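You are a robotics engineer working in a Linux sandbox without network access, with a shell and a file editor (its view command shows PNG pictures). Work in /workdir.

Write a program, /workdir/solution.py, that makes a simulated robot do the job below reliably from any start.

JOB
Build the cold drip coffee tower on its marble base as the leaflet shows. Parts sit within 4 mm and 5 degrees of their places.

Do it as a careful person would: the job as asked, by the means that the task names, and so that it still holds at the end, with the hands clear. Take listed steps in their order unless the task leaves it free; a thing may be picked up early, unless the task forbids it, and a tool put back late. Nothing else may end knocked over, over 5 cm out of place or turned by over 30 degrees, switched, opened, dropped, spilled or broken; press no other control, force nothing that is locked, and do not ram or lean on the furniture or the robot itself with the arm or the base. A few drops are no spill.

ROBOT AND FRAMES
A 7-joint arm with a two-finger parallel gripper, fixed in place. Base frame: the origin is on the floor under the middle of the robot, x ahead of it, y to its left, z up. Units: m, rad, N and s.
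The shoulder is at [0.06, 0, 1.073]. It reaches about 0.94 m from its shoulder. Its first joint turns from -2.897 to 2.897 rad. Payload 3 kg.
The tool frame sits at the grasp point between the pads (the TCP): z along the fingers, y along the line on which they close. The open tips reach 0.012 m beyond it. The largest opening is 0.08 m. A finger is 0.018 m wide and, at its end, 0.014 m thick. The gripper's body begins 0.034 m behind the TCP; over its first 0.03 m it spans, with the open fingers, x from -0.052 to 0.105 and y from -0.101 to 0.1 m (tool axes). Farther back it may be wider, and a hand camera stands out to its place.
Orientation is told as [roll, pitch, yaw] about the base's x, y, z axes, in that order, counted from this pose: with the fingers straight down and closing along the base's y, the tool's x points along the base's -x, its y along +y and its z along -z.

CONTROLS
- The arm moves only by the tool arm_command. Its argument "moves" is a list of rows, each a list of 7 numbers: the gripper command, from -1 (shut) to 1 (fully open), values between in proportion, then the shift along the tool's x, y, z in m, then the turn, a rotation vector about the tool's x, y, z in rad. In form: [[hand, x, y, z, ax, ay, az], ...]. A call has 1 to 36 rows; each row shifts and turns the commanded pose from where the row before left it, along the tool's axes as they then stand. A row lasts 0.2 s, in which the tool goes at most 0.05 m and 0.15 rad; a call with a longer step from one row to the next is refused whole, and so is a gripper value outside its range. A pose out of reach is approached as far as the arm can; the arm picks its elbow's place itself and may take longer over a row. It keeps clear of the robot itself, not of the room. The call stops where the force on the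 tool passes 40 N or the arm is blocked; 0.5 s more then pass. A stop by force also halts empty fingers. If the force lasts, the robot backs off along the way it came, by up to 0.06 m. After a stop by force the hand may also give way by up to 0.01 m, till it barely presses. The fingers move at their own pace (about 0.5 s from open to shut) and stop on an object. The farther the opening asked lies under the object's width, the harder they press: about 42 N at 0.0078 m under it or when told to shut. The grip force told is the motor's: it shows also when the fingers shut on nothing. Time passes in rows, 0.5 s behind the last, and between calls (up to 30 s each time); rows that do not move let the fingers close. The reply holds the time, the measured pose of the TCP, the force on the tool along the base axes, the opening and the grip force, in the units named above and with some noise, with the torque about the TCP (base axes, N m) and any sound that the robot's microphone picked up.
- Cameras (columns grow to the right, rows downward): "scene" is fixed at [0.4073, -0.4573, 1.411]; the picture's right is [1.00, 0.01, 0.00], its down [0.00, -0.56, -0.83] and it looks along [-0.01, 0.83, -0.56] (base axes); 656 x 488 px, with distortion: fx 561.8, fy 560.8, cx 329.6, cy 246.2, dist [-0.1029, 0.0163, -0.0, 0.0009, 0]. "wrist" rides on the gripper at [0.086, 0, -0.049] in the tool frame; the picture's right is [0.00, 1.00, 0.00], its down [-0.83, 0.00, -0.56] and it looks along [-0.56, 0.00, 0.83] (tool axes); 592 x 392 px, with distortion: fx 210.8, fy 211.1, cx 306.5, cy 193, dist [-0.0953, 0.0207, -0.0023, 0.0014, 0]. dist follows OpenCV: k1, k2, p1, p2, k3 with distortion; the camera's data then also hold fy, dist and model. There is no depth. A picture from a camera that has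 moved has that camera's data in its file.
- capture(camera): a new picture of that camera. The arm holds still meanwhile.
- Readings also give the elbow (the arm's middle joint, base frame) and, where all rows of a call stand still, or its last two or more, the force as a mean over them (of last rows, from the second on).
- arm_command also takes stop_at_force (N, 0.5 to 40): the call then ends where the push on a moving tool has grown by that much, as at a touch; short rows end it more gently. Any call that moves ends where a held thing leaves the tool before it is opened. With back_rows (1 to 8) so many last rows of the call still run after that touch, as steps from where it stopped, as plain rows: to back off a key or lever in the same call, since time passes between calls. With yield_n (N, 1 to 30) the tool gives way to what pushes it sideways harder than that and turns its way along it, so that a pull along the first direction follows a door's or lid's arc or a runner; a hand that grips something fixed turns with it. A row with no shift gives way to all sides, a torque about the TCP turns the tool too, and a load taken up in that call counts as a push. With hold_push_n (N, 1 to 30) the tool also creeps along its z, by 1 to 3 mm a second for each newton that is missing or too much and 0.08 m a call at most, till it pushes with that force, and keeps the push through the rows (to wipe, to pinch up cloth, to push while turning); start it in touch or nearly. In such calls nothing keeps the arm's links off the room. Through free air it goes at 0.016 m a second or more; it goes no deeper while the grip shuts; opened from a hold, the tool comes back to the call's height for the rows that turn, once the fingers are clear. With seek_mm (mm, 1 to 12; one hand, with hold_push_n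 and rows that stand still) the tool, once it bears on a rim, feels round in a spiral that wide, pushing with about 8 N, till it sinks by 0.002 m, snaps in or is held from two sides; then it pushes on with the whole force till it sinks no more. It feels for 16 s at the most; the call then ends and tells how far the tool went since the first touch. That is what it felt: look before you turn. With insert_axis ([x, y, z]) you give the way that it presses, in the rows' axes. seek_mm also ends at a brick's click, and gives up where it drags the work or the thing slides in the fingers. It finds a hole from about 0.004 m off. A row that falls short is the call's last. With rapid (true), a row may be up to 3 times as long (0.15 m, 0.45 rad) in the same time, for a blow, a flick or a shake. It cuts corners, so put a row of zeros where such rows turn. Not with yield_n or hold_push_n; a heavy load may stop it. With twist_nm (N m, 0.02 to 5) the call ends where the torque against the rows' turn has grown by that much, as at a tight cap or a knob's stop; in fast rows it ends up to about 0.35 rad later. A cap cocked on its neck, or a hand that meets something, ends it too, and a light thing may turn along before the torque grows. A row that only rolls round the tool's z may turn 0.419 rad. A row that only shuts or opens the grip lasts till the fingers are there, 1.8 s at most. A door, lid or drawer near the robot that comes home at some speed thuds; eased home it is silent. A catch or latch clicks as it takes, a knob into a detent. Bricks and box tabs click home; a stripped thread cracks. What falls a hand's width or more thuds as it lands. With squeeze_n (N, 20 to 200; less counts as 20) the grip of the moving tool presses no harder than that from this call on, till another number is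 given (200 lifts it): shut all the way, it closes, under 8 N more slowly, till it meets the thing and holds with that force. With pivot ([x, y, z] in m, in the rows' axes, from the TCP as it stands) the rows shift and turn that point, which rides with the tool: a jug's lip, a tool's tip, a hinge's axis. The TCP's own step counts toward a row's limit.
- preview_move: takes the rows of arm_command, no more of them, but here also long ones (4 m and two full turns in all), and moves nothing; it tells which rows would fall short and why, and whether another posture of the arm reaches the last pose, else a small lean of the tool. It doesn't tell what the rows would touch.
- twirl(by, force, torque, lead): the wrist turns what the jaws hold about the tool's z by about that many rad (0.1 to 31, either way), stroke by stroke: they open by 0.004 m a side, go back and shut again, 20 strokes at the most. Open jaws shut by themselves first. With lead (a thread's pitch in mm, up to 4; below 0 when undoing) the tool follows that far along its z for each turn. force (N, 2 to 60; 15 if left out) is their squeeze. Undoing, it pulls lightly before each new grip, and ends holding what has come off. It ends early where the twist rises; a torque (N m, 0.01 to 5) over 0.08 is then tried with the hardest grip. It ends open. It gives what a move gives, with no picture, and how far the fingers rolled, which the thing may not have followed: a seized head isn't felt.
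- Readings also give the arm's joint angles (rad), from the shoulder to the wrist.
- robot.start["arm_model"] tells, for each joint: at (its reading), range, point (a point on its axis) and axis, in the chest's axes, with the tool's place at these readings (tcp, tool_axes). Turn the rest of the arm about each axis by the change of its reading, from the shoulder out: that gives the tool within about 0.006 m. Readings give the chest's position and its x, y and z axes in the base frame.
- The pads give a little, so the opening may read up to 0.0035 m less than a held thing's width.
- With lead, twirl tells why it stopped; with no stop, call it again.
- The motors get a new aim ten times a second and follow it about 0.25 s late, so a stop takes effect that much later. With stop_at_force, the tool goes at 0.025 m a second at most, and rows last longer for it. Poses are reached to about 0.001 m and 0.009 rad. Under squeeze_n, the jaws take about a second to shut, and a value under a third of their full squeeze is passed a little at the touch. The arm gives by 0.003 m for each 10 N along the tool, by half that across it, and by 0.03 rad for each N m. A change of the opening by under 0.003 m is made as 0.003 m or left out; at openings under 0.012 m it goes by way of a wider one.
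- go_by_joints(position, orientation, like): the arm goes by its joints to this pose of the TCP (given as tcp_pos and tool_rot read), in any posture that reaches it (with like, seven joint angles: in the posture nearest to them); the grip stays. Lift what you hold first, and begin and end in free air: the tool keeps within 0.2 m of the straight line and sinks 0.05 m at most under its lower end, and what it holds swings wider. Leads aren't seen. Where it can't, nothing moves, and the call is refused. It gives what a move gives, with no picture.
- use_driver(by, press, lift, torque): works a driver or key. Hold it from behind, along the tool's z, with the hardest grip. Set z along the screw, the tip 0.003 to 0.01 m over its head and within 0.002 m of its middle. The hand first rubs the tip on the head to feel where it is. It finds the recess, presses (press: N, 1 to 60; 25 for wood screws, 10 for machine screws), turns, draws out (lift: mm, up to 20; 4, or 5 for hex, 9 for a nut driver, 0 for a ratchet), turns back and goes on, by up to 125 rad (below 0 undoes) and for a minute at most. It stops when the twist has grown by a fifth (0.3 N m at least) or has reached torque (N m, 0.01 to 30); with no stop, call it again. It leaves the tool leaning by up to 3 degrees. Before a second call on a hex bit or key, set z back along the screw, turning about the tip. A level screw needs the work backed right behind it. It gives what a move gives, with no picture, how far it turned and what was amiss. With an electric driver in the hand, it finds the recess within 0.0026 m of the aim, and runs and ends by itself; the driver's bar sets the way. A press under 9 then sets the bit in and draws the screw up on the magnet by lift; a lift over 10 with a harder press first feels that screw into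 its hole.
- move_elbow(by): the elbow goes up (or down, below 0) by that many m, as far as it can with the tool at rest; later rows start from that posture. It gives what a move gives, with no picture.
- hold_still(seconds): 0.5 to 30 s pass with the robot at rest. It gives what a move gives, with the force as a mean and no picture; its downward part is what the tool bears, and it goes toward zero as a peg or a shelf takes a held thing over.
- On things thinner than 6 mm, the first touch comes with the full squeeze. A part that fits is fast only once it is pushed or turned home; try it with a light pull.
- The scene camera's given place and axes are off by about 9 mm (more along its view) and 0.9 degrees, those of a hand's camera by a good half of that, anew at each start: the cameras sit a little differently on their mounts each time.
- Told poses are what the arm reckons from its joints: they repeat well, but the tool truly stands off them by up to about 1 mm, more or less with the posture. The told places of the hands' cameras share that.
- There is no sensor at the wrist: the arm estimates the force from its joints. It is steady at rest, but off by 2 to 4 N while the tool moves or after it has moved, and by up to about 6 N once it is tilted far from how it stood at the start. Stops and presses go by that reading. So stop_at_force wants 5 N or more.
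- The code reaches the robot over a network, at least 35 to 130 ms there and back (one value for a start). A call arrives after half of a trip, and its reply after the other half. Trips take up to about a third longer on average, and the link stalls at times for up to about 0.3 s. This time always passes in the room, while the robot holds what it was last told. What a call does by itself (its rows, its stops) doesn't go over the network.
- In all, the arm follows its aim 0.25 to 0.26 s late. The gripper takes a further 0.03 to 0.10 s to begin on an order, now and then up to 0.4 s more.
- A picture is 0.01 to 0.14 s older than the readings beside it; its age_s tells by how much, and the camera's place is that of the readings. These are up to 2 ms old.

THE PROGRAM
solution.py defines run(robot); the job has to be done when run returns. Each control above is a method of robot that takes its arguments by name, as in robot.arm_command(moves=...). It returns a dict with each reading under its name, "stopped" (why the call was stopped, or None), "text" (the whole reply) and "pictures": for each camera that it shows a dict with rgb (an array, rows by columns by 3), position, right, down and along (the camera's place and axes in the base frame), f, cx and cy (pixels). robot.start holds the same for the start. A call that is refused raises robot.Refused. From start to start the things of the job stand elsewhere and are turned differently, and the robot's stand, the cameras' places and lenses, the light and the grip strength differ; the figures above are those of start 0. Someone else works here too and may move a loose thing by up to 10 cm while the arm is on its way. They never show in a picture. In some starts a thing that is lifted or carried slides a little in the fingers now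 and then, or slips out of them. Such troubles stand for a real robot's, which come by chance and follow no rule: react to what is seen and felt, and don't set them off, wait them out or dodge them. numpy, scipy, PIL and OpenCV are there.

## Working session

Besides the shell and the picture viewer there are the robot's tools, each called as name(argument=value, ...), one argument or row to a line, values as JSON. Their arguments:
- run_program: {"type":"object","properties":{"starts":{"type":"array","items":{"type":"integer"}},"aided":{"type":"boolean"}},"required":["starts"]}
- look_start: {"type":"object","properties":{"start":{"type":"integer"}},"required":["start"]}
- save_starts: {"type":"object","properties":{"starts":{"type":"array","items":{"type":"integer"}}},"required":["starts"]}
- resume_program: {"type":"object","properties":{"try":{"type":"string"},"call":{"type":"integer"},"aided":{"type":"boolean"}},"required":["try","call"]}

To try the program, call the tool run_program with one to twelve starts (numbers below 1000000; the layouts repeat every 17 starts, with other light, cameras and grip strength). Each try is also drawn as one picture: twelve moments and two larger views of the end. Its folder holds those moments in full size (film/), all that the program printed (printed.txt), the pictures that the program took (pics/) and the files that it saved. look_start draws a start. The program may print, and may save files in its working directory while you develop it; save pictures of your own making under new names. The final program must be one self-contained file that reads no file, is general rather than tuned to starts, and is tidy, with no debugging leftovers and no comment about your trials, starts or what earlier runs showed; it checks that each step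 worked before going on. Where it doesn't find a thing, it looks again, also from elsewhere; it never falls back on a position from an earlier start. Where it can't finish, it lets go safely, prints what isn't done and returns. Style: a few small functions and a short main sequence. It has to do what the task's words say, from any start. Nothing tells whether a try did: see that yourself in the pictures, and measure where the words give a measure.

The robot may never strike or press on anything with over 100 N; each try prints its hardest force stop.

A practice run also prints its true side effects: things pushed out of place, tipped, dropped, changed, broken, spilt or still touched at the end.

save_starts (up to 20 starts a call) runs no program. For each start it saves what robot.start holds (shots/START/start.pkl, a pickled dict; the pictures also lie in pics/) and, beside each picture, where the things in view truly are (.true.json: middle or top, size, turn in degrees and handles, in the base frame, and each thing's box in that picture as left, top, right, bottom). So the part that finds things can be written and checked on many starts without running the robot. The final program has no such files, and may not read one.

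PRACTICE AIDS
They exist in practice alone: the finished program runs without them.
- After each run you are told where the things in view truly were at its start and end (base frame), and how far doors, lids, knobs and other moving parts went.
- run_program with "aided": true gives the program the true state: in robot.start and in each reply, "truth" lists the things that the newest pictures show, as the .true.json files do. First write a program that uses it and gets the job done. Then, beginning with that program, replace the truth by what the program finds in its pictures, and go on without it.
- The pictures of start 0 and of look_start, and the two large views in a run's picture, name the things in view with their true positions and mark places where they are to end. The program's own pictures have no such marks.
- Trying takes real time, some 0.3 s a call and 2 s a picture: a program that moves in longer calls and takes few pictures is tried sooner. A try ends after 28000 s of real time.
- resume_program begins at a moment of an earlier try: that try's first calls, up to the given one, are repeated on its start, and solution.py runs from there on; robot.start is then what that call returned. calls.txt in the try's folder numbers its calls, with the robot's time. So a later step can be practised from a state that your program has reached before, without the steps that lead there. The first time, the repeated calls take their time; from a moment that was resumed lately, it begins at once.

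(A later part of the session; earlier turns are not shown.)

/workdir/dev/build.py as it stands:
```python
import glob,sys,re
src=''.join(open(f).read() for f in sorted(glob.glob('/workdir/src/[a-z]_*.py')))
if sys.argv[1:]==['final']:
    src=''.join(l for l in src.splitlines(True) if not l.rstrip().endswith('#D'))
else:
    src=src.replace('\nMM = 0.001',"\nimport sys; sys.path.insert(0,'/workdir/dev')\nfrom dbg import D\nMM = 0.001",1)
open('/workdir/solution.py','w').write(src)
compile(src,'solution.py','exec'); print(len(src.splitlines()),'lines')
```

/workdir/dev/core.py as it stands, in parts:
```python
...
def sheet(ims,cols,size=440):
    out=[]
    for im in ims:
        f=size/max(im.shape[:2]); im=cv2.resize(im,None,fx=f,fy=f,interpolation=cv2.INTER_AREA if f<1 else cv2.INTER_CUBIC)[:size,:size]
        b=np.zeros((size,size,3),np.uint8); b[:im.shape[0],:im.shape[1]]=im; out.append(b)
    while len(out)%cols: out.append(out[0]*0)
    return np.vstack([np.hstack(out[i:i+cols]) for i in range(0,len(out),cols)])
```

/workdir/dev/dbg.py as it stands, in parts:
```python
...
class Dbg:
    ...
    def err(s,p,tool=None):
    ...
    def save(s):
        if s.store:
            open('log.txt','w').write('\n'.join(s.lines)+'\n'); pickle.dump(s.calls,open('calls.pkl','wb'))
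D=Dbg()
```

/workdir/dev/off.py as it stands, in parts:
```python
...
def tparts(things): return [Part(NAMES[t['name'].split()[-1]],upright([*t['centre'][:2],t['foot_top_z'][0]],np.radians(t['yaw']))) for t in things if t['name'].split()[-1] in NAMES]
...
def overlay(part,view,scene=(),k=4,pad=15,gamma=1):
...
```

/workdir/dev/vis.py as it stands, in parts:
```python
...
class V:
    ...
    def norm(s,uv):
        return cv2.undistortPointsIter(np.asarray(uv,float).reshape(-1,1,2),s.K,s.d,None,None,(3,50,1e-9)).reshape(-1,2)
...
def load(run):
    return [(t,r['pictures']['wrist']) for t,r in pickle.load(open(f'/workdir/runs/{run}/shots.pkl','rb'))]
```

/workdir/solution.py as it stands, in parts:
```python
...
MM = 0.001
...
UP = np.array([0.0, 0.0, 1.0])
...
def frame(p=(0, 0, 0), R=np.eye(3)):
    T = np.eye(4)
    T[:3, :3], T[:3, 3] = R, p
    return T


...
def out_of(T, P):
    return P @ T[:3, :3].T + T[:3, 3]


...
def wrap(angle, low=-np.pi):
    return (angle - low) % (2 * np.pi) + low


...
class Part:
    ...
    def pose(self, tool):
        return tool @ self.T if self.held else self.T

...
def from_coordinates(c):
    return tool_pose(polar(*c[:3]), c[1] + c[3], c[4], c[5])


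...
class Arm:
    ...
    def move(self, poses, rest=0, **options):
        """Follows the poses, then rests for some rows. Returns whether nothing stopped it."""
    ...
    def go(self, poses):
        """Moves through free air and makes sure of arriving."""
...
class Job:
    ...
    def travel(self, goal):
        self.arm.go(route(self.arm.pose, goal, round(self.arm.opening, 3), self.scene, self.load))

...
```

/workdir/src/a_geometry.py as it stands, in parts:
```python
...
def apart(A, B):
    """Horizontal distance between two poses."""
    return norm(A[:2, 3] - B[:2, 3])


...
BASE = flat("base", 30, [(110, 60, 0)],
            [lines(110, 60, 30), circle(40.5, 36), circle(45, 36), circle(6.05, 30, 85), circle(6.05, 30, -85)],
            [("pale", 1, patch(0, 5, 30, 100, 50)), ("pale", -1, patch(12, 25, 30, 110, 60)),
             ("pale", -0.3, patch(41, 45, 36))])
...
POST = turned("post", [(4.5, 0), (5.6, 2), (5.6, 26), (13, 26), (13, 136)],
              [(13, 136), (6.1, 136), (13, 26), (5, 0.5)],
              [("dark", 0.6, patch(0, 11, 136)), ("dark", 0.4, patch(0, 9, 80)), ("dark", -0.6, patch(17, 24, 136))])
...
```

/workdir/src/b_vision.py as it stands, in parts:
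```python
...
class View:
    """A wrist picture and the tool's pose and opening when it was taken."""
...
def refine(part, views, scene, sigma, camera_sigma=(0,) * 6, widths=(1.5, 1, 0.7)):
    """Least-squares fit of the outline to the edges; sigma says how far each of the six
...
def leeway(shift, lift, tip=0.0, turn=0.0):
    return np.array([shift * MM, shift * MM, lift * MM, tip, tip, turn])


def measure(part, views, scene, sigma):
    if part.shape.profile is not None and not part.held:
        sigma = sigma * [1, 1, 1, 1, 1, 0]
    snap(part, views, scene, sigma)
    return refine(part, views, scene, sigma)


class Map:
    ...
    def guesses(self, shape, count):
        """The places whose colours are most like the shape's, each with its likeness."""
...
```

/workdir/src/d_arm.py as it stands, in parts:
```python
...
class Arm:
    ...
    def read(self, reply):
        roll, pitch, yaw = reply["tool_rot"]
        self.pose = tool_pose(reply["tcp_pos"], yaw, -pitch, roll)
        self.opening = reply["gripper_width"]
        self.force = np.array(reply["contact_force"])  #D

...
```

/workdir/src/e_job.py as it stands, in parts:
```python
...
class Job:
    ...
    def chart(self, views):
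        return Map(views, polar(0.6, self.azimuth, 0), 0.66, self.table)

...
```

```bash
cd /workdir; cat runs/013_start13/log.txt | cut -c1-260 | head -230
```

```text
31 calibrated 0.628 <-0.9 0.6 -0.3 y0.4> [85.5 3.17 -41.9]
31 found ((dish <-0.5 0.0 0.2>) (filter <-0.3 0.4 0.9>) (needle <0.4 1.3 0.5>) (post <0.7 1.1 -1.4>) (shelf <0.2 1.0 -0.8 y-0.1>) (lid <-0.7 -0.1 0.1>) (finial <0.2 0.2 -0.0>) (post <-0.5 1.1 -1.0>) (shelf <-0.4 0.9 -0.6 y0.0>) (post <-0.5 1.1 -0.3>) (post <-1
31 STEP 1 carafe 28 [-0.01 -0.00]
33  seen 0.463 <-0.4 0.0 0.3>
35  seen 0.429 <-0.5 0.1 0.3>
36     . [0.00 0.50 -0.17] [-0.96 -0.55] [-0.10 -0.20 1.80] z=0.8469
37     . [0.20 0.30 -0.37] [-0.96 -0.90] [-1.70 -0.40 1.30] z=0.8395
38     . [0.00 -0.40 -0.47] [-1.10 -1.12] [-1.30 -0.40 1.80] z=0.8321
39     . [0.10 0.00 0.33] [-1.11 -0.84] [-1.30 -0.50 0.30] z=0.8247
40     . [-0.40 0.10 -0.67] [-1.18 -0.84] [0.50 1.30 1.90] z=0.8173
41  width 0.0549 [0.90 0.90 1.20]
42  placing 40 [-0.08 -0.00 0.00]
44  held 0.393 <-0.7 0.7 0.2> d[-0.20 0.44 0.19] tilt 0.3
44  under base 0.599 <-1.3 0.6 -0.2 y0.4>
46  held 0.407 <-1.1 0.4 0.5> d[0.26 -0.26 -0.11] tilt 0.2
46  under base 0.448 <-1.2 0.4 -0.2 y0.4>
47     . [-0.14 0.34 -0.44] [-1.27 -0.33] [-0.20 -0.40 -1.40] z=0.8589
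48     . [-0.19 0.30 0.11] [-1.17 -0.57] [-0.70 0.20 0.00] z=0.8567
49     . [-0.14 -0.64 -0.14] [-1.04 -0.78] [-1.10 -0.50 -0.20] z=0.8544
50     . [-0.09 0.20 -0.39] [-0.94 -0.33] [-0.20 -0.90 -0.70] z=0.8522
51     . [0.35 0.28 -0.49] [-0.94 -0.33] [-1.80 -0.40 0.10] z=0.8498
52     . [0.15 0.48 0.01] [-0.94 -0.33] [-1.00 0.20 0.20] z=0.8474
53     . [0.45 0.58 1.61] [-0.94 -0.33] [-0.80 1.20 3.80] z=0.8450
54     . [0.65 0.98 4.01] [-0.94 -0.33] [-0.60 -0.80 7.80] z=0.8426
54  down 0.407 <-1.5 1.4 -13.8> [-0.60 -0.80 7.80]
59  placed 0.434 <-1.3 0.9 0.4> d[-0.10 -0.57 0.58] tilt 0.0
59 STEP 2 post 9.17 [-0.64 0.30]
61  seen 0.5 <0.3 0.9 -2.2>
63  seen 0.439 <0.7 0.6 -1.7>
64     . [0.86 0.18 0.49] [-1.12 -0.58] [-0.40 -1.70 2.70] z=0.9029
65     . [-0.84 -0.32 -0.11] [-1.72 -0.70] [-1.00 0.30 -0.50] z=0.8954
66     . [0.36 0.68 0.59] [-1.13 -0.48] [-1.50 -0.20 1.70] z=0.8879
67     . [0.36 -0.22 0.09] [-1.39 -0.95] [0.00 -0.40 1.50] z=0.8804
68     . [-0.94 0.28 -0.11] [-1.64 -0.79] [-0.90 -0.10 0.80] z=0.8729
69     . [0.56 0.08 0.19] [-0.98 -0.99] [-0.40 1.40 0.90] z=0.8654
70  width 0.0259 [-0.30 1.10 1.10]
71  placing 17.3 [-0.07 0.30 0.00]
73  held 0.57 <-0.7 0.9 0.7> d[-0.20 0.21 -1.99] tilt 0.3
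73  under base 0.645 <-1.1 0.8 -0.5 y0.3>
74 miss 2.01 0.00366 [0.75 0.85 0.90 -0.10 0.30 0.00] [0.75 0.85 0.90 -0.10 0.30 -0.00]
76  held 0.583 <-0.2 1.4 -0.1> d[0.37 -0.03 -0.09] tilt 0.7
76  under base 0.579 <-1.0 0.7 -0.6 y0.4>
77     . [-0.12 -0.93 0.54] [0.14 -0.45] [-1.10 -0.10 1.60] z=0.8997
78     . [-0.01 0.29 0.59] [0.22 0.20] [-0.80 -1.10 0.10] z=0.8974
79     . [-0.02 -0.23 0.84] [0.23 0.00] [-0.90 -0.90 0.30] z=0.8952
80     . [-0.21 -0.31 0.39] [0.25 0.16] [-1.00 -1.70 1.30] z=0.8929
81     . [0.17 0.01 0.06] [0.25 0.16] [-1.90 -1.90 2.20] z=0.8904
82     . [-0.03 0.01 0.52] [0.25 0.16] [-2.00 -0.50 0.70] z=0.8880
83     . [0.17 -0.09 0.58] [0.25 0.16] [-0.80 -1.20 1.50] z=0.8855
84     . [0.37 -0.09 0.44] [0.25 0.16] [-1.90 -2.10 1.40] z=0.8831
85     . [0.17 -0.09 0.50] [0.25 0.16] [-1.30 -0.80 1.30] z=0.8806
86     . [0.27 0.21 0.66] [0.25 0.16] [-2.20 -1.40 1.30] z=0.8781
87     . [0.07 -0.09 0.53] [0.25 0.16] [-0.10 -0.50 2.00] z=0.8757
88     . [0.07 0.01 0.79] [0.25 0.16] [-1.00 -0.80 1.10] z=0.8732
89     . [-0.13 -0.09 0.25] [0.25 0.16] [-0.40 -0.80 -0.20] z=0.8708
90     . [0.27 0.31 0.71] [0.25 0.16] [-1.10 -0.80 0.30] z=0.8683
91     . [0.17 -0.29 2.17] [0.25 0.16] [-0.90 -0.80 3.60] z=0.8658
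91  down 1.09 <-0.2 0.9 -33.5> [-0.90 -0.80 3.60]
96  placed 0.742 <0.3 1.9 -1.7> d[0.59 0.64 -1.10] tilt 0.0
96 STEP 3 post 8.48 [-0.58 0.60]
98  seen 0.586 <0.1 0.5 -2.4>
100  seen 0.476 <-0.0 0.5 -2.1>
101     . [-0.19 0.16 -0.40] [0.42 0.76] [-1.80 -0.70 0.50] z=0.9034
102     . [-0.39 0.26 -0.30] [0.56 0.65] [-1.70 -0.80 3.20] z=0.8959
103     . [0.61 0.06 0.30] [0.83 0.46] [-1.30 -0.80 0.00] z=0.8884
104     . [-0.89 -0.44 0.20] [0.40 0.42] [-1.50 -1.10 1.20] z=0.8809
105     . [0.01 0.26 -0.20] [1.02 0.72] [-2.00 0.00 3.00] z=0.8734
106     . [0.01 0.46 0.20] [1.02 0.54] [-1.30 -0.70 2.10] z=0.8659
107  width 0.0259 [-1.10 -0.80 2.20]
108  placing 32.4 [-0.09 0.60 0.00]
110  held 0.617 <0.2 1.7 -0.1> d[-0.71 0.65 -1.91] tilt 0.4
110  under base 0.654 <-1.0 0.4 -0.6 y0.3>
112  held 0.641 <0.4 1.7 0.7> d[0.07 0.02 -0.20] tilt 0.2
112  under base 0.633 <-1.0 0.5 -0.4 y0.3>
113     . [0.07 0.06 2.22] [1.24 0.26] [-1.00 -0.60 -0.30] z=0.9005
114     . [0.92 -0.55 1.63] [1.24 0.26] [-1.90 -1.30 0.50] z=0.8913
115     . [0.82 -0.45 1.19] [1.24 0.26] [-1.50 -1.50 0.40] z=0.8888
116     . [0.82 -0.35 1.25] [1.24 0.26] [-0.50 -1.00 1.10] z=0.8863
117     . [0.92 -0.25 1.21] [1.24 0.26] [-1.70 -0.70 2.20] z=0.8839
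118     . [0.72 -0.15 1.37] [1.24 0.26] [-1.50 -0.20 1.60] z=0.8814
119     . [0.92 -0.25 1.43] [1.24 0.26] [-1.50 -0.20 0.40] z=0.8790
120     . [0.92 -0.15 1.30] [1.24 0.26] [-0.80 0.00 0.80] z=0.8765
121     . [0.92 0.05 1.66] [1.24 0.26] [-0.60 0.40 2.30] z=0.8740
122     . [1.02 0.25 1.72] [1.24 0.26] [-2.20 -0.60 1.30] z=0.8716
123     . [0.52 -0.45 1.58] [1.24 0.26] [-1.60 0.20 1.20] z=0.8691
124     . [0.92 -0.25 1.74] [1.24 0.26] [-0.60 -0.20 2.90] z=0.8667
125     . [0.92 -0.15 4.20] [1.24 0.26] [-0.90 -0.80 7.10] z=0.8642
125  down 0.664 <1.8 1.9 -34.7> [-0.90 -0.80 7.10]
130  placed 0.593 <0.3 1.7 -1.0> d[1.12 0.64 -0.64] tilt 0.0
130 STEP 4 shelf 34.5 [-0.48 -0.00]
132  seen 0.806 <0.1 0.9 -0.2 y-0.2>
133 miss 2.05 0.00268 [0.52 0.41 0.78 -0.49 -0.00 0.00] [0.52 0.41 0.78 -0.48 -0.00 -0.00]
135  seen 0.714 <0.0 1.0 0.2 y-0.2>
136     . [0.08 -0.16 0.07] [0.05 -0.28] [0.10 1.00 0.40] z=0.7765
137     . [0.38 0.24 0.30] [-0.01 -0.17] [-1.60 -0.60 0.90] z=0.7689
138     . [-0.12 0.44 -0.38] [-0.27 -0.33] [-1.40 -0.60 1.80] z=0.7613
139     . [-0.02 -0.76 0.75] [-0.18 -0.64] [-0.40 0.50 2.70] z=0.7537
140  width 0.0147 [-0.20 0.50 3.00]
141  placing 40 [0.66 -0.00 0.00]
143  held 0.687 <-0.9 1.4 -0.0 y0.4> d[0.38 -0.80 -0.58] tilt 0.1
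143  under post 0.555 <-0.4 3.0 -1.5>
143  under post 0.621 <-2.2 0.9 -2.3>
145  held 0.674 <-1.5 0.9 0.2 y0.4> d[0.08 -0.06 -0.07] tilt 0.1
145  under post 0.653 <0.1 4.7 -1.8>
145  under post 0.669 <-2.9 1.2 -3.1>
146     . [0.50 -0.81 -0.07] [-0.22 -0.60] [-0.90 -0.20 -0.10] z=0.8974
147     . [-0.20 0.89 -0.12] [-0.57 -0.03] [0.20 -1.20 1.30] z=0.8952
148     . [0.27 -0.51 0.20] [-0.43 -0.66] [0.10 1.00 0.80] z=0.8929
149     . [0.38 0.62 2.55] [-0.62 -0.30] [0.10 -1.30 5.00] z=0.8907
150     . [0.89 0.10 4.05] [-0.62 -0.30] [-0.70 -1.40 8.10] z=0.8887
150  down 2.15 <-1.0 1.8 -7.3 y0.4> [-0.70 -1.40 8.10]
155  placed 0.648 <-0.7 0.6 0.2 y0.1> d[0.19 0.10 2.64] tilt 0.0
155 STEP 5 cup 22.3 [-0.01 -0.00]
157  seen 0.461 <-0.6 0.5 -0.1>
159  seen 0.442 <-0.7 0.4 0.3>
160     . [0.11 0.37 0.59] [-0.72 -0.55] [-0.90 0.00 1.30] z=0.8357
161     . [-0.29 -0.33 0.29] [-0.80 -0.81] [-0.30 0.10 0.60] z=0.8271
162     . [0.21 0.57 0.19] [-0.60 -0.58] [-1.90 0.40 1.10] z=0.8185
163     . [-0.19 -0.23 -0.01] [-0.75 -0.98] [-0.60 -0.30 1.00] z=0.8099
164     . [-0.29 0.27 -0.31] [-0.62 -0.81] [-1.70 0.20 1.70] z=0.8013
165  width 0.0539 [-1.70 0.10 1.70]
166  placing 40 [0.09 -0.00 0.00]
168  held 0.355 <-0.4 1.1 0.3> d[-0.39 0.26 0.08] tilt 0.3
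168  under shelf 0.559 <-0.9 0.7 -0.2 y0.1>
170  held 0.348 <-0.5 1.0 -0.1> d[-0.07 -0.10 0.00] tilt 0.2
170  under shelf 0.509 <-1.0 0.6 -0.1 y0.1>
171     . [-0.06 -0.46 0.20] [-0.44 -0.35] [0.80 0.20 -1.00] z=0.9595
172     . [0.45 0.44 0.15] [-0.41 -0.03] [-0.20 0.20 0.40] z=0.9572
173     . [0.35 -0.26 0.00] [-0.72 -0.33] [-0.90 0.80 0.00] z=0.9550
174     . [-0.86 0.14 0.25] [-0.96 -0.15] [-0.50 0.20 0.30] z=0.9527
175     . [-0.54 0.11 0.35] [-0.96 -0.15] [0.50 -0.50 1.10] z=0.9502
176     . [-0.54 0.11 0.15] [-0.96 -0.15] [0.30 -0.90 1.10] z=0.9477
177     . [-0.34 -0.09 0.15] [-0.96 -0.15] [0.80 -0.20 0.70] z=0.9452
178     . [-0.44 -0.19 0.35] [-0.96 -0.15] [-0.60 -0.40 0.60] z=0.9427
179     . [-0.24 0.01 0.45] [-0.96 -0.15] [-0.80 0.50 1.10] z=0.9402
180     . [-0.54 0.11 0.35] [-0.96 -0.15] [-2.00 1.20 -0.40] z=0.9377
181     . [-0.34 0.21 0.45] [-0.96 -0.15] [-2.00 0.30 -0.80] z=0.9352
182     . [-0.14 0.11 0.25] [-0.96 -0.15] [-0.60 0.30 -0.10] z=0.9327
183     . [0.06 0.21 0.65] [-0.96 -0.15] [-1.00 0.20 0.30] z=0.9302
184     . [0.06 0.21 0.25] [-0.96 -0.15] [-1.40 0.80 0.00] z=0.9277
185     . [-0.94 0.41 0.15] [-0.96 -0.15] [0.40 0.20 -0.20] z=0.9252
186     . [-0.74 0.41 0.25] [-0.96 -0.15] [0.20 0.50 1.40] z=0.9227
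187     . [-0.54 0.41 -0.05] [-0.96 -0.15] [-1.00 0.40 1.10] z=0.9202
188     . [-0.64 0.41 1.35] [-0.96 -0.15] [-1.50 -0.60 2.50] z=0.9177
189     . [-0.44 0.61 3.75] [-0.96 -0.15] [-1.50 -1.30 5.20] z=0.9152
189  down 0.252 <-1.4 1.3 -42.9> [-1.50 -1.30 5.20]
194  placed 0.487 <-0.7 1.1 0.1> d[-0.73 0.49 0.26] tilt 0.0
194 STEP 6 filter 26.2 [-0.07 -0.00]
196  seen 0.621 <-0.8 -0.1 1.6>
198  seen 0.61 <-1.0 0.0 1.7>
199     . [-0.02 0.09 -0.29] [-0.36 -0.15] [-1.50 0.80 0.90] z=0.8232
200     . [0.18 0.09 0.61] [-0.34 -0.21] [-0.30 0.60 -0.10] z=0.8162
201     . [-0.12 0.19 0.51] [-0.47 -0.27] [0.00 0.20 1.10] z=0.8092
202     . [-0.02 0.29 0.51] [-0.38 -0.41] [0.40 0.00 0.70] z=0.8022
203  width 0.0123 [0.50 -0.10 1.00]
204  placing 26.8 [-0.08 -0.00 0.00]
206  held 0.561 <-1.6 0.3 1.8 T1> d[0.26 -0.33 -0.45] tilt 0.6
206  under cup 0.45 <-0.6 0.7 0.4>
208  held 0.547 <-1.0 -0.3 0.6> d[-0.19 0.01 0.36] tilt 0.1
208  under cup 0.425 <-0.8 0.8 0.2>
209     . [-0.08 0.27 -0.28] [0.27 -0.05] [-1.50 0.10 0.50] z=0.9985
210     . [0.12 0.37 -0.23] [0.32 -0.24] [-1.30 0.30 1.00] z=0.9962
211     . [0.82 0.07 -0.08] [0.24 -0.50] [-1.10 -1.10 1.40] z=0.9940
212     . [-0.08 0.27 0.17] [-0.33 -0.55] [0.50 -0.40 1.50] z=0.9917
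213     . [-0.92 -0.82 -0.25] [-0.33 -0.55] [-0.50 0.30 0.20] z=0.9892
214     . [-0.72 -0.52 0.33] [-0.33 -0.55] [-0.30 0.00 1.40] z=0.9868
215     . [-0.52 -0.32 0.41] [-0.33 -0.55] [-0.20 -0.10 1.20] z=0.9843
216     . [-0.62 -0.22 0.09] [-0.33 -0.55] [-1.10 -0.20 2.10] z=0.9818
217     . [-0.62 -0.32 0.37] [-0.33 -0.55] [-1.00 -0.30 1.40] z=0.9793
218     . [-0.42 -0.02 0.34] [-0.33 -0.55] [0.30 0.40 1.60] z=0.9769
219     . [-0.42 -0.02 0.02] [-0.33 -0.55] [-0.30 -0.40 1.40] z=0.9744
220     . [-0.62 0.08 0.20] [-0.33 -0.55] [-0.90 -0.40 1.60] z=0.9719
221     . [-0.72 -0.02 0.18] [-0.33 -0.55] [-2.00 -0.60 2.50] z=0.9694
222     . [-0.62 0.18 0.06] [-0.33 -0.55] [-1.40 1.30 1.80] z=0.9669
223     . [-0.62 0.18 0.04] [-0.33 -0.55] [0.10 0.40 0.50] z=0.9645
224     . [-0.62 0.28 -0.39] [-0.33 -0.55] [-0.30 0.70 0.70] z=0.9620
225     . [-0.52 0.18 -0.21] [-0.33 -0.55] [-0.70 0.60 1.10] z=0.9595
226     . [-0.32 0.18 0.17] [-0.33 -0.55] [0.20 -0.10 -0.20] z=0.9570
227     . [-0.42 0.18 -0.15] [-0.33 -0.55] [-0.30 -0.60 0.80] z=0.9546
228     . [-0.62 -0.02 -0.17] [-0.33 -0.55] [-0.10 -0.20 0.40] z=0.9521
229     . [-0.42 0.18 0.00] [-0.33 -0.55] [-1.10 -0.40 1.80] z=0.9496
230     . [-0.52 -0.02 -0.12] [-0.33 -0.55] [-1.70 -0.60 1.30] z=0.9471
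231     . [-0.52 0.18 -0.14] [-0.33 -0.55] [-1.20 -0.50 0.70] z=0.9446
232     . [-0.32 0.18 0.04] [-0.33 -0.55] [-0.50 0.30 0.60] z=0.9422
233     . [-0.32 0.08 0.12] [-0.33 -0.55] [-0.60 0.90 0.20] z=0.9397
234     . [-0.12 0.08 -0.70] [-0.33 -0.55] [-0.50 1.50 0.50] z=0.9372
235     . [-1.22 0.48 -0.33] [-0.33 -0.55] [-0.20 1.10 1.10] z=0.9347
235  down 10.7 <-2.0 0.3 -65.6> [-0.20 1.10 1.10]
240  placed 0.0645 <0.2 -0.9 -41.3 T1> d[-0.94 -0.63 -0.01] tilt 0.0
240 STEP 7 dish 35.4 [-0.05 -0.00]
242  seen 0.467 <-0.9 0.1 0.5>
243 stopped stopped in row 5: the force on the tool passed its limit at 67 N (the readings are from after the stop); the commanded pose is now the measured one [-0.50 -0.70 -0.60]
243 miss 43.3 0.00347 [0.61 1.45 0.79 -0.05 -0.00 0.00] [0.61 1.45 0.83 -0.05 -0.00 -0.00]
```

View /workdir/runs/013_start13/film.png

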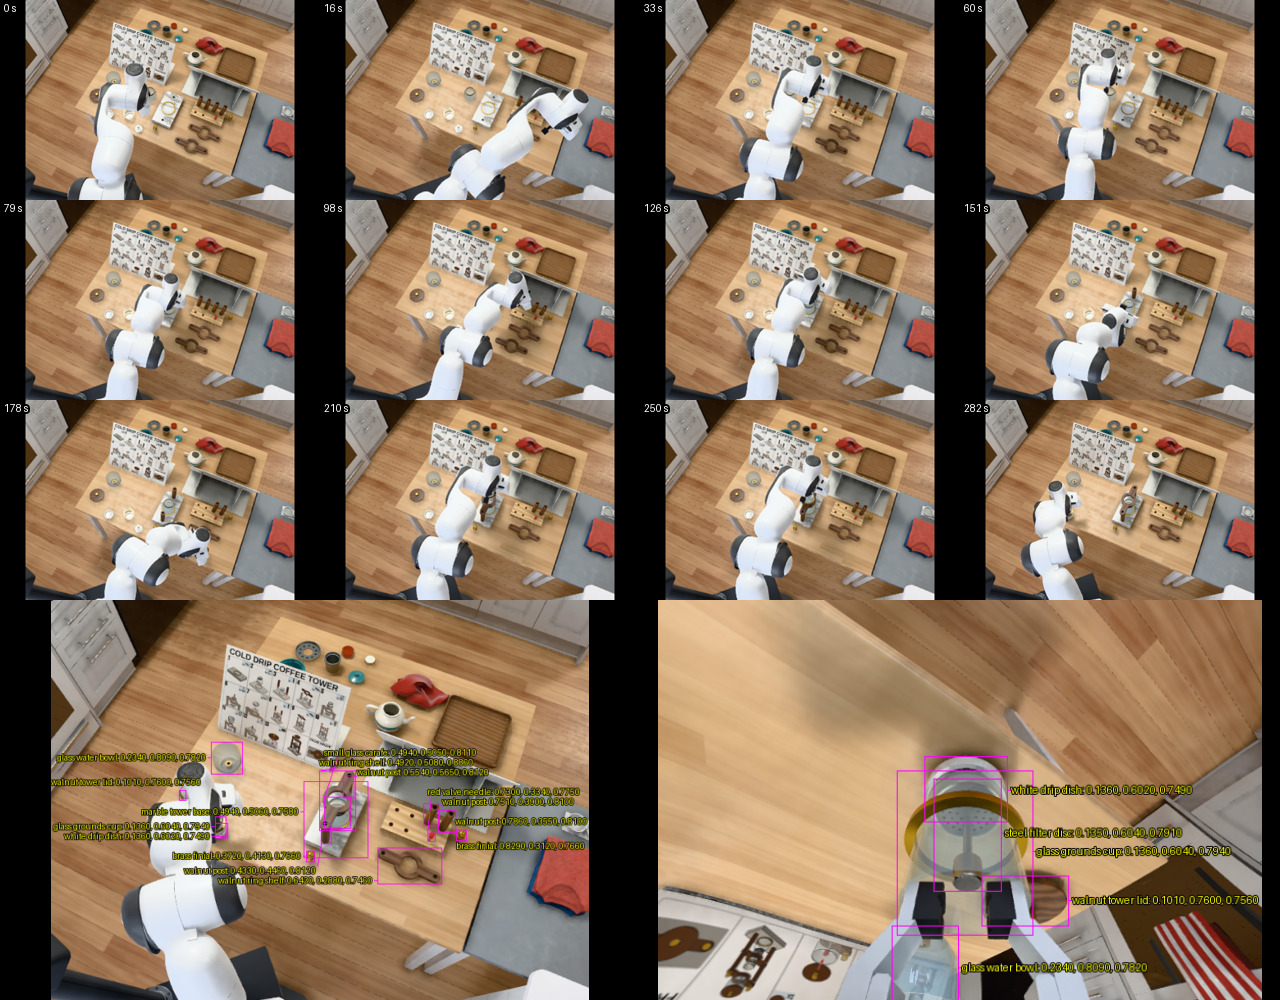

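```bash
cd /workdir/dev; cat > r1.py <<'E'
from off import *
C=pickle.load(open('../runs/013_start13/calls.pkl','rb'))
for i in range(234,244):
    n,k,r=C[i]; print(i,n,r.get('tcp_pos'),r.get('gripper_width'),r.get('grip_force'),r.get('contact_force'),k.get('moves',[[0]])[0][0])
    if n=='capture': print([(t['name'],t['foot_top_z']) for t in r['truth'] if t['name'].split()[-1] in ('cup','disc')])
ims=[cv2.resize(C[i][2]['pictures']['wrist']['rgb'][90:330,180:440,::-1],None,fx=2.4,fy=2.4,interpolation=cv2.INTER_CUBIC) for i in (208,240)]
cv2.imwrite('../tmp/a.png',np.hstack(ims))
E
python3 r1.py
```

```text
234 arm_command [0.4913, 0.5088, 0.9365] 0.0123 26.1 [-0.5, 1.5, 0.5] -1.0
235 arm_command [0.4902, 0.5092, 0.9344] 0.0123 25.9 [-0.2, 1.1, 1.1] -1.0
236 arm_command [0.4902, 0.5092, 0.9346] 0.0123 26.1 [-0.3, 1.0, 1.0] -1.0
237 arm_command [0.4903, 0.5092, 0.9346] 0.0154 0.1 [-0.3, 1.2, 1.4] -0.5874999999999999
238 arm_command [0.4903, 0.5086, 0.9569] 0.0154 0.0 [-0.5, 1.3, -3.1] -0.5874999999999999
239 arm_command [0.4895, 0.5097, 0.9762] 0.0154 0.0 [-1.0, -0.2, -1.5] -0.5874999999999999
240 capture None None None None 0
[('glass grounds cup', [0.899, 0.973]), ('steel filter disc', [0.903, 0.961])]
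241 arm_command [0.1358, 0.6025, 0.8595] 0.0185 0.1 [-0.4, 0.0, -2.0] 0.8
242 capture None None None None 0
[('glass grounds cup', [0.783, 0.857]), ('steel filter disc', [0.787, 0.846])]
243 arm_command [0.1348, 0.6042, 0.8338] 0.0182 0.1 [-0.5, -0.7, -0.6] 0.8
```

View /workdir/tmp/a.png

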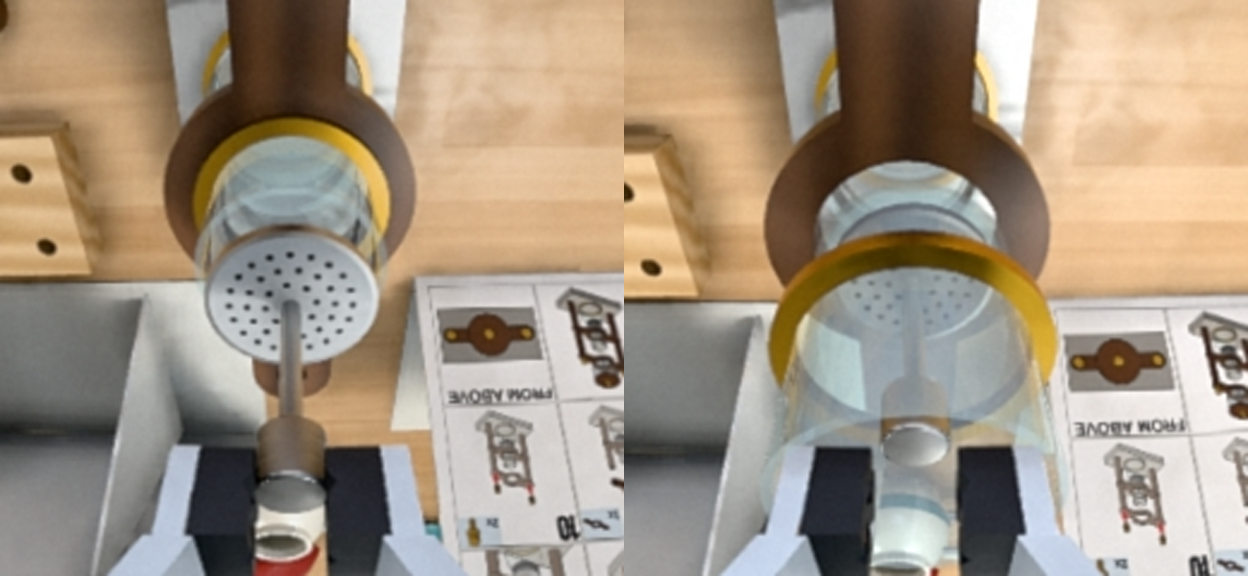

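```bash
cd /workdir; cat > dev/x1.py <<'E'
def run(robot):
    robot = D.wrap(robot); job=Job(robot); arm=job.arm; rng=np.random.default_rng(0); out={}
    az=job.azimuth
    for ci,c in enumerate(([0.6,az,1.12,0,0,0],[0.68,az+.3,1.12,0,0.45,0],[0.55,az-.2,1.12,1.0,0,0])):
        T=from_coordinates(c); tip=np.array([0,0,.12]) if c[4]==0 else (inv(T)@[*(T[:3,3]-UP*.12),1])[:3]
        rad=np.array([np.cos(c[1]),np.sin(c[1]),0]); tan=np.cross(UP,rad); A=np.array([rad,tan,UP])
        job.travel(T)
        for name,lat in (('zero',np.zeros((10,2))),('tan.3',np.tile([0,.3],(10,1))),('tan-.6',np.tile([0,-.6],(10,1))),('rnd',rng.uniform(-.4,.4,(14,2)))):
            arm.go([frame(UP*.02)@T]); arm.go([T]); p=np.zeros(3); L=[]
            for d in lat:
                p=p+(rad*d[0]+tan*d[1]-UP*2)*MM
                arm.move([frame(p)@T],stop_at_force=8)
                L.append(np.r_[d,A@(out_of(arm.pose,tip)-out_of(arm.aim,tip))*1000,A@(arm.pose[:3,3]-arm.aim[:3,3])*1000])
            out[ci,name]=np.array(L)
    import pickle; pickle.dump(out,open('x.pkl','wb')); D.save()
E
python3 dev/build.py; cat dev/x1.py >> solution.py
```

```text
896 lines
```

run_program(
  starts=[13],
  aided=true,
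)

```text
start 13: the program ran to its end; ended at 141 s after 159 calls; force stops 0; side effects: none; picture: runs/014_start13/film.png
truly, at the start (base frame, m): marble tower base middle [0.494, 0.506, 0.758], turned 44.0 degrees; walnut post middle [0.68, 0.461, 0.81], turned -45.0 degrees; walnut post middle [0.716, 0.426, 0.81], turned -45.0 degrees; walnut post middle [0.751, 0.39, 0.81], turned -45.0 degrees; walnut post middle [0.786, 0.355, 0.81], turned -45.0 degrees; walnut ring shelf middle [0.643, 0.288, 0.746], turned -47.0 degrees; brass finial middle [0.372, 0.413, 0.766], turned -4.0 degrees; walnut ring shelf middle [0.536, 0.241, 0.746], turned 136.0 degrees; brass finial middle [0.829, 0.312, 0.766], turned 78.0 degrees; small glass carafe middle [0.421, 0.636, 0.781], turned -116.0 degrees; glass grounds cup middle [0.254, 0.553, 0.776], turned -47.0 degrees; steel filter disc middle [0.28, 0.452, 0.768], turned -156.0 degrees; white drip dish middle [0.137, 0.602, 0.749], turned -48.0 degrees; glass water bowl middle [0.234, 0.809, 0.782], turned 135.0 degrees; red valve needle middle [0.73, 0.334, 0.775], turned -45.0 degrees; walnut tower lid middle [0.101, 0.76, 0.756], turned 35.0 degrees
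truly, at the end (base frame, m): marble tower base middle [0.494, 0.506, 0.758], turned 44.0 degrees; walnut post middle [0.68, 0.461, 0.81], turned -45.0 degrees; walnut post middle [0.716, 0.426, 0.81], turned -45.0 degrees; walnut post middle [0.751, 0.39, 0.81], turned -45.0 degrees; walnut post middle [0.786, 0.355, 0.81], turned -45.0 degrees; walnut ring shelf middle [0.643, 0.288, 0.746], turned -47.0 degrees; brass finial middle [0.372, 0.413, 0.766], turned -4.0 degrees; walnut ring shelf middle [0.536, 0.241, 0.746], turned 136.0 degrees; brass finial middle [0.829, 0.312, 0.766], turned 78.0 degrees; small glass carafe middle [0.421, 0.636, 0.781], turned -116.0 degrees; glass grounds cup middle [0.254, 0.553, 0.776], turned -47.0 degrees; steel filter disc middle [0.28, 0.452, 0.768], turned -156.0 degrees; white drip dish middle [0.137, 0.602, 0.749], turned -48.0 degrees; glass water bowl middle [0.234, 0.809, 0.782], turned 135.0 degrees; red valve needle middle [0.73, 0.334, 0.775], turned -45.0 degrees; walnut tower lid middle [0.101, 0.76, 0.756], turned 35.0 degrees
```

```bash
cd /workdir; python3 - <<'E'
import pickle,numpy as np
o=pickle.load(open('runs/014_start13/x.pkl','rb'))
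f=lambda v:' '.join(f'{x:5.1f}' for x in v)
for k,L in o.items():
    print(k)
    if k[1]=='rnd': print('  d rad',f(L[:,0])); print('  d tan',f(L[:,1]))
    print('  rad  ',f(L[:,2]),'  | z',f(L[:,4])); print('  tan  ',f(L[:,3]))
E
```

```text
(0, 'zero')
  rad    -0.3  -0.1  -0.4  -0.3  -0.2  -0.4  -0.4  -0.3  -0.4  -0.4   | z   0.0   0.1  -0.3   0.0  -0.2  -0.4  -0.2  -0.2  -0.2  -0.3
  tan     0.1   0.3   0.3   0.2  -0.1  -0.0   0.0   0.1   0.1   0.1
(0, 'tan.3')
  rad     0.6   0.4   0.5   0.4   0.1  -0.0  -0.1  -0.0  -0.3  -0.1   | z   0.4   0.2   0.0  -0.1   0.0   0.2  -0.1  -0.1  -0.3  -0.3
  tan    -0.1   0.6   0.3   0.0   0.9   0.7   0.0  -0.1   0.6   0.3
(0, 'tan-.6')
  rad    -0.1   0.1   0.2   0.2   0.5  -0.0  -0.1   0.4   0.1   0.1   | z   0.4   0.3   0.3   0.1   0.2  -0.4   0.1   0.0  -0.1   0.3
  tan    -0.0   0.5   0.0   0.9   0.2  -0.1   0.5  -0.1   0.7   0.0
(0, 'rnd')
  d rad   0.1  -0.4   0.3   0.1   0.0   0.3   0.3   0.2   0.3  -0.2  -0.4   0.1   0.1   0.4
  d tan  -0.2  -0.4   0.3   0.2   0.3  -0.4  -0.4  -0.3   0.0  -0.1  -0.3   0.1  -0.1   0.4
  rad    -0.1   0.3  -0.3  -0.1  -0.4  -0.1  -0.3  -0.2   0.5   0.4  -0.2  -0.3  -0.5   0.3   | z  -0.4   0.1  -0.2  -0.2  -0.9   0.3   0.1  -0.1   0.1  -0.5   0.0   0.2   0.2   0.0
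  tan     0.8   0.3   0.4  -0.2   0.6   0.2   0.3  -0.4   0.1  -0.0  -0.1  -0.3  -0.2  -0.0
(1, 'zero')
  rad     0.2   0.1   0.1   0.1  -0.0  -0.1  -0.0   0.0   0.1  -0.1   | z  -0.5  -0.3  -0.4  -0.5  -0.9   0.2  -0.4  -0.4  -0.4  -0.6
  tan     0.1   0.2  -0.1   0.3  -0.1   0.1  -0.1   0.2   0.2   0.1
(1, 'tan.3')
  rad    -0.2  -0.2  -0.2  -0.2  -0.1  -0.2  -0.2  -0.3  -0.1   0.0   | z  -0.5  -1.0   0.1  -0.3  -0.2  -0.6  -0.7  -0.6  -0.7   0.3
  tan    -0.3  -0.3  -0.3   0.2  -0.2  -0.3  -0.9  -0.1  -0.3  -0.6
(1, 'tan-.6')
  rad    -0.5  -0.4  -0.6  -0.6  -0.5  -0.5  -0.6  -0.7  -0.7  -0.7   | z  -0.7  -0.7  -0.8  -1.0   0.1  -0.4  -0.6  -0.8  -0.7  -0.7
  tan    -0.4   0.4  -0.3   0.2  -0.3   0.3  -0.2  -0.7   0.1  -0.7
(1, 'rnd')
  d rad   0.1   0.2  -0.3   0.0  -0.0   0.3   0.1   0.1  -0.1  -0.2  -0.3   0.2   0.3  -0.1
  d tan   0.1  -0.1   0.2  -0.2   0.3  -0.1  -0.1  -0.1   0.3   0.1   0.3  -0.2  -0.4  -0.3
  rad    -1.1   0.1  -0.6  -0.7  -0.8  -0.4  -0.5  -0.8  -0.5  -0.4  -0.1  -0.5  -0.9  -0.7   | z  -0.8  -0.5  -0.5  -0.7  -1.1  -0.2  -0.5  -0.7  -0.8  -0.7  -1.2  -1.3  -0.5  -1.0
  tan    -0.5  -0.5  -0.7  -0.5   0.2  -0.0  -0.1   0.3   0.0  -0.1  -0.5  -0.2   0.2  -0.7
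(2, 'zero')
  rad    -0.4  -0.5  -0.6  -0.5  -0.5  -0.6  -0.8  -0.4  -0.7  -0.5   | z  -0.5  -0.9  -0.7  -0.1  -0.4  -0.4  -0.3  -0.5  -0.7  -0.9
  tan    -0.8  -0.8  -1.0  -1.1  -1.0  -0.9  -1.0  -1.1  -1.0  -0.8
(2, 'tan.3')
  rad    -0.7  -0.6  -0.6  -1.2  -0.0  -0.2  -0.4  -0.2  -0.9  -0.6   | z  -0.8  -0.5  -0.8  -0.9  -0.8  -0.8  -0.5  -0.3  -0.2  -0.4
  tan    -0.4  -0.7  -0.8  -0.5  -0.1  -0.4  -0.2  -0.9  -0.2  -0.6
(2, 'tan-.6')
  rad    -0.4  -1.1  -1.3  -0.6  -0.3  -1.0  -0.7  -0.7  -0.3  -1.3   | z  -0.2  -0.1  -0.5  -0.5  -0.3  -0.5  -0.7  -0.6  -0.6  -0.5
  tan     0.5  -0.4   0.3  -0.1  -0.4   0.1  -0.4   0.0  -0.2  -0.1
(2, 'rnd')
  d rad  -0.0  -0.2  -0.1  -0.3  -0.2  -0.2  -0.1   0.1  -0.0  -0.0   0.1   0.4   0.2   0.0
  d tan   0.2  -0.4  -0.2   0.1   0.1   0.4  -0.3   0.3   0.4  -0.1   0.4  -0.0  -0.0   0.2
  rad    -0.6  -0.2  -1.3  -0.9  -0.6  -0.9  -0.7  -0.7  -0.7  -0.8  -0.9  -0.2  -0.7  -0.7   | z   0.1  -0.5  -0.7  -0.7  -0.8  -0.7  -0.2  -0.2  -0.8  -0.9  -0.8  -1.0  -0.9  -1.0
  tan    -0.4  -0.1  -0.2  -0.4  -0.3   0.3   0.5   0.1  -0.1  -0.1  -0.7  -0.2  -0.1  -0.4
```

```bash
cd /workdir/dev; cat >> off.py <<'E'
def load_run(name):
    d=glob.glob(f'/workdir/runs/{name}*')[0]; C=pickle.load(open(d+'/calls.pkl','rb'))
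    class R: start=C[0][2]
    job=Job(R); arm=job.arm; V={}
    for i,(n,k,r) in enumerate(C[1:],1):
        if n=='capture' and 'wrist' in r['pictures']:
            v=View(r['pictures']['wrist'],arm.pose,arm.opening,arm.mount); v.raw=r['pictures']['wrist']['rgb']; v.truth=r.get('truth',[]); v.i=i; V[i]=v
        elif 'tcp_pos' in r: arm.read(r)
    import os
    if os.path.exists(d+'/mount.npy'): arm.mount[:]=np.load(d+'/mount.npy')
    else:
        L=list(V.values()); base=job.chart(L[:9]).guesses(BASE,1)[0][1]
        refine(base,L[:15],[],leeway(10,5,0,.1),[.005]*3+[.012]*3,(8,8,5,3,2,1,.7,.7)); np.save(d+'/mount.npy',arm.mount)
    return job,V,C
def near(view,shape,p=None):
    P=[q for q in tparts(view.truth) if q.shape is shape]
    return min(P,key=lambda q:norm(q.T[:3,3]+UP*shape.height/2-(view.tool[:3,3] if p is None else p)))
E
cat > r2.py <<'E'
from off import *
job,V,C=load_run('013')
ims=[]
for ids in ((61,63),(96,),(130,)):
    vs=[V[i] for i in ids]; p=near(vs[-1],POST); D.truth=vs[-1].truth
    s=measure(p,vs,[q for q in tparts(vs[0].truth) if apart(q.T,p.T)>.001],leeway(1,1)); print(s,D.err(p))
    for v in vs: ims.append(overlay(p,v,k=5,gamma=.6))
cv2.imwrite('../tmp/a.png',sheet(ims,4,480) if 0 else np.hstack([cv2.resize(im,None,fx=900/im.shape[0],fy=900/im.shape[0]) for im in ims]))
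E
python3 r2.py
```

```text
0.43011893515198796 <0.5 0.6 -1.5>
0.7271938789662121 <0.2 1.8 -1.6>
0.5899809399985813 <0.2 1.7 -0.9>
```

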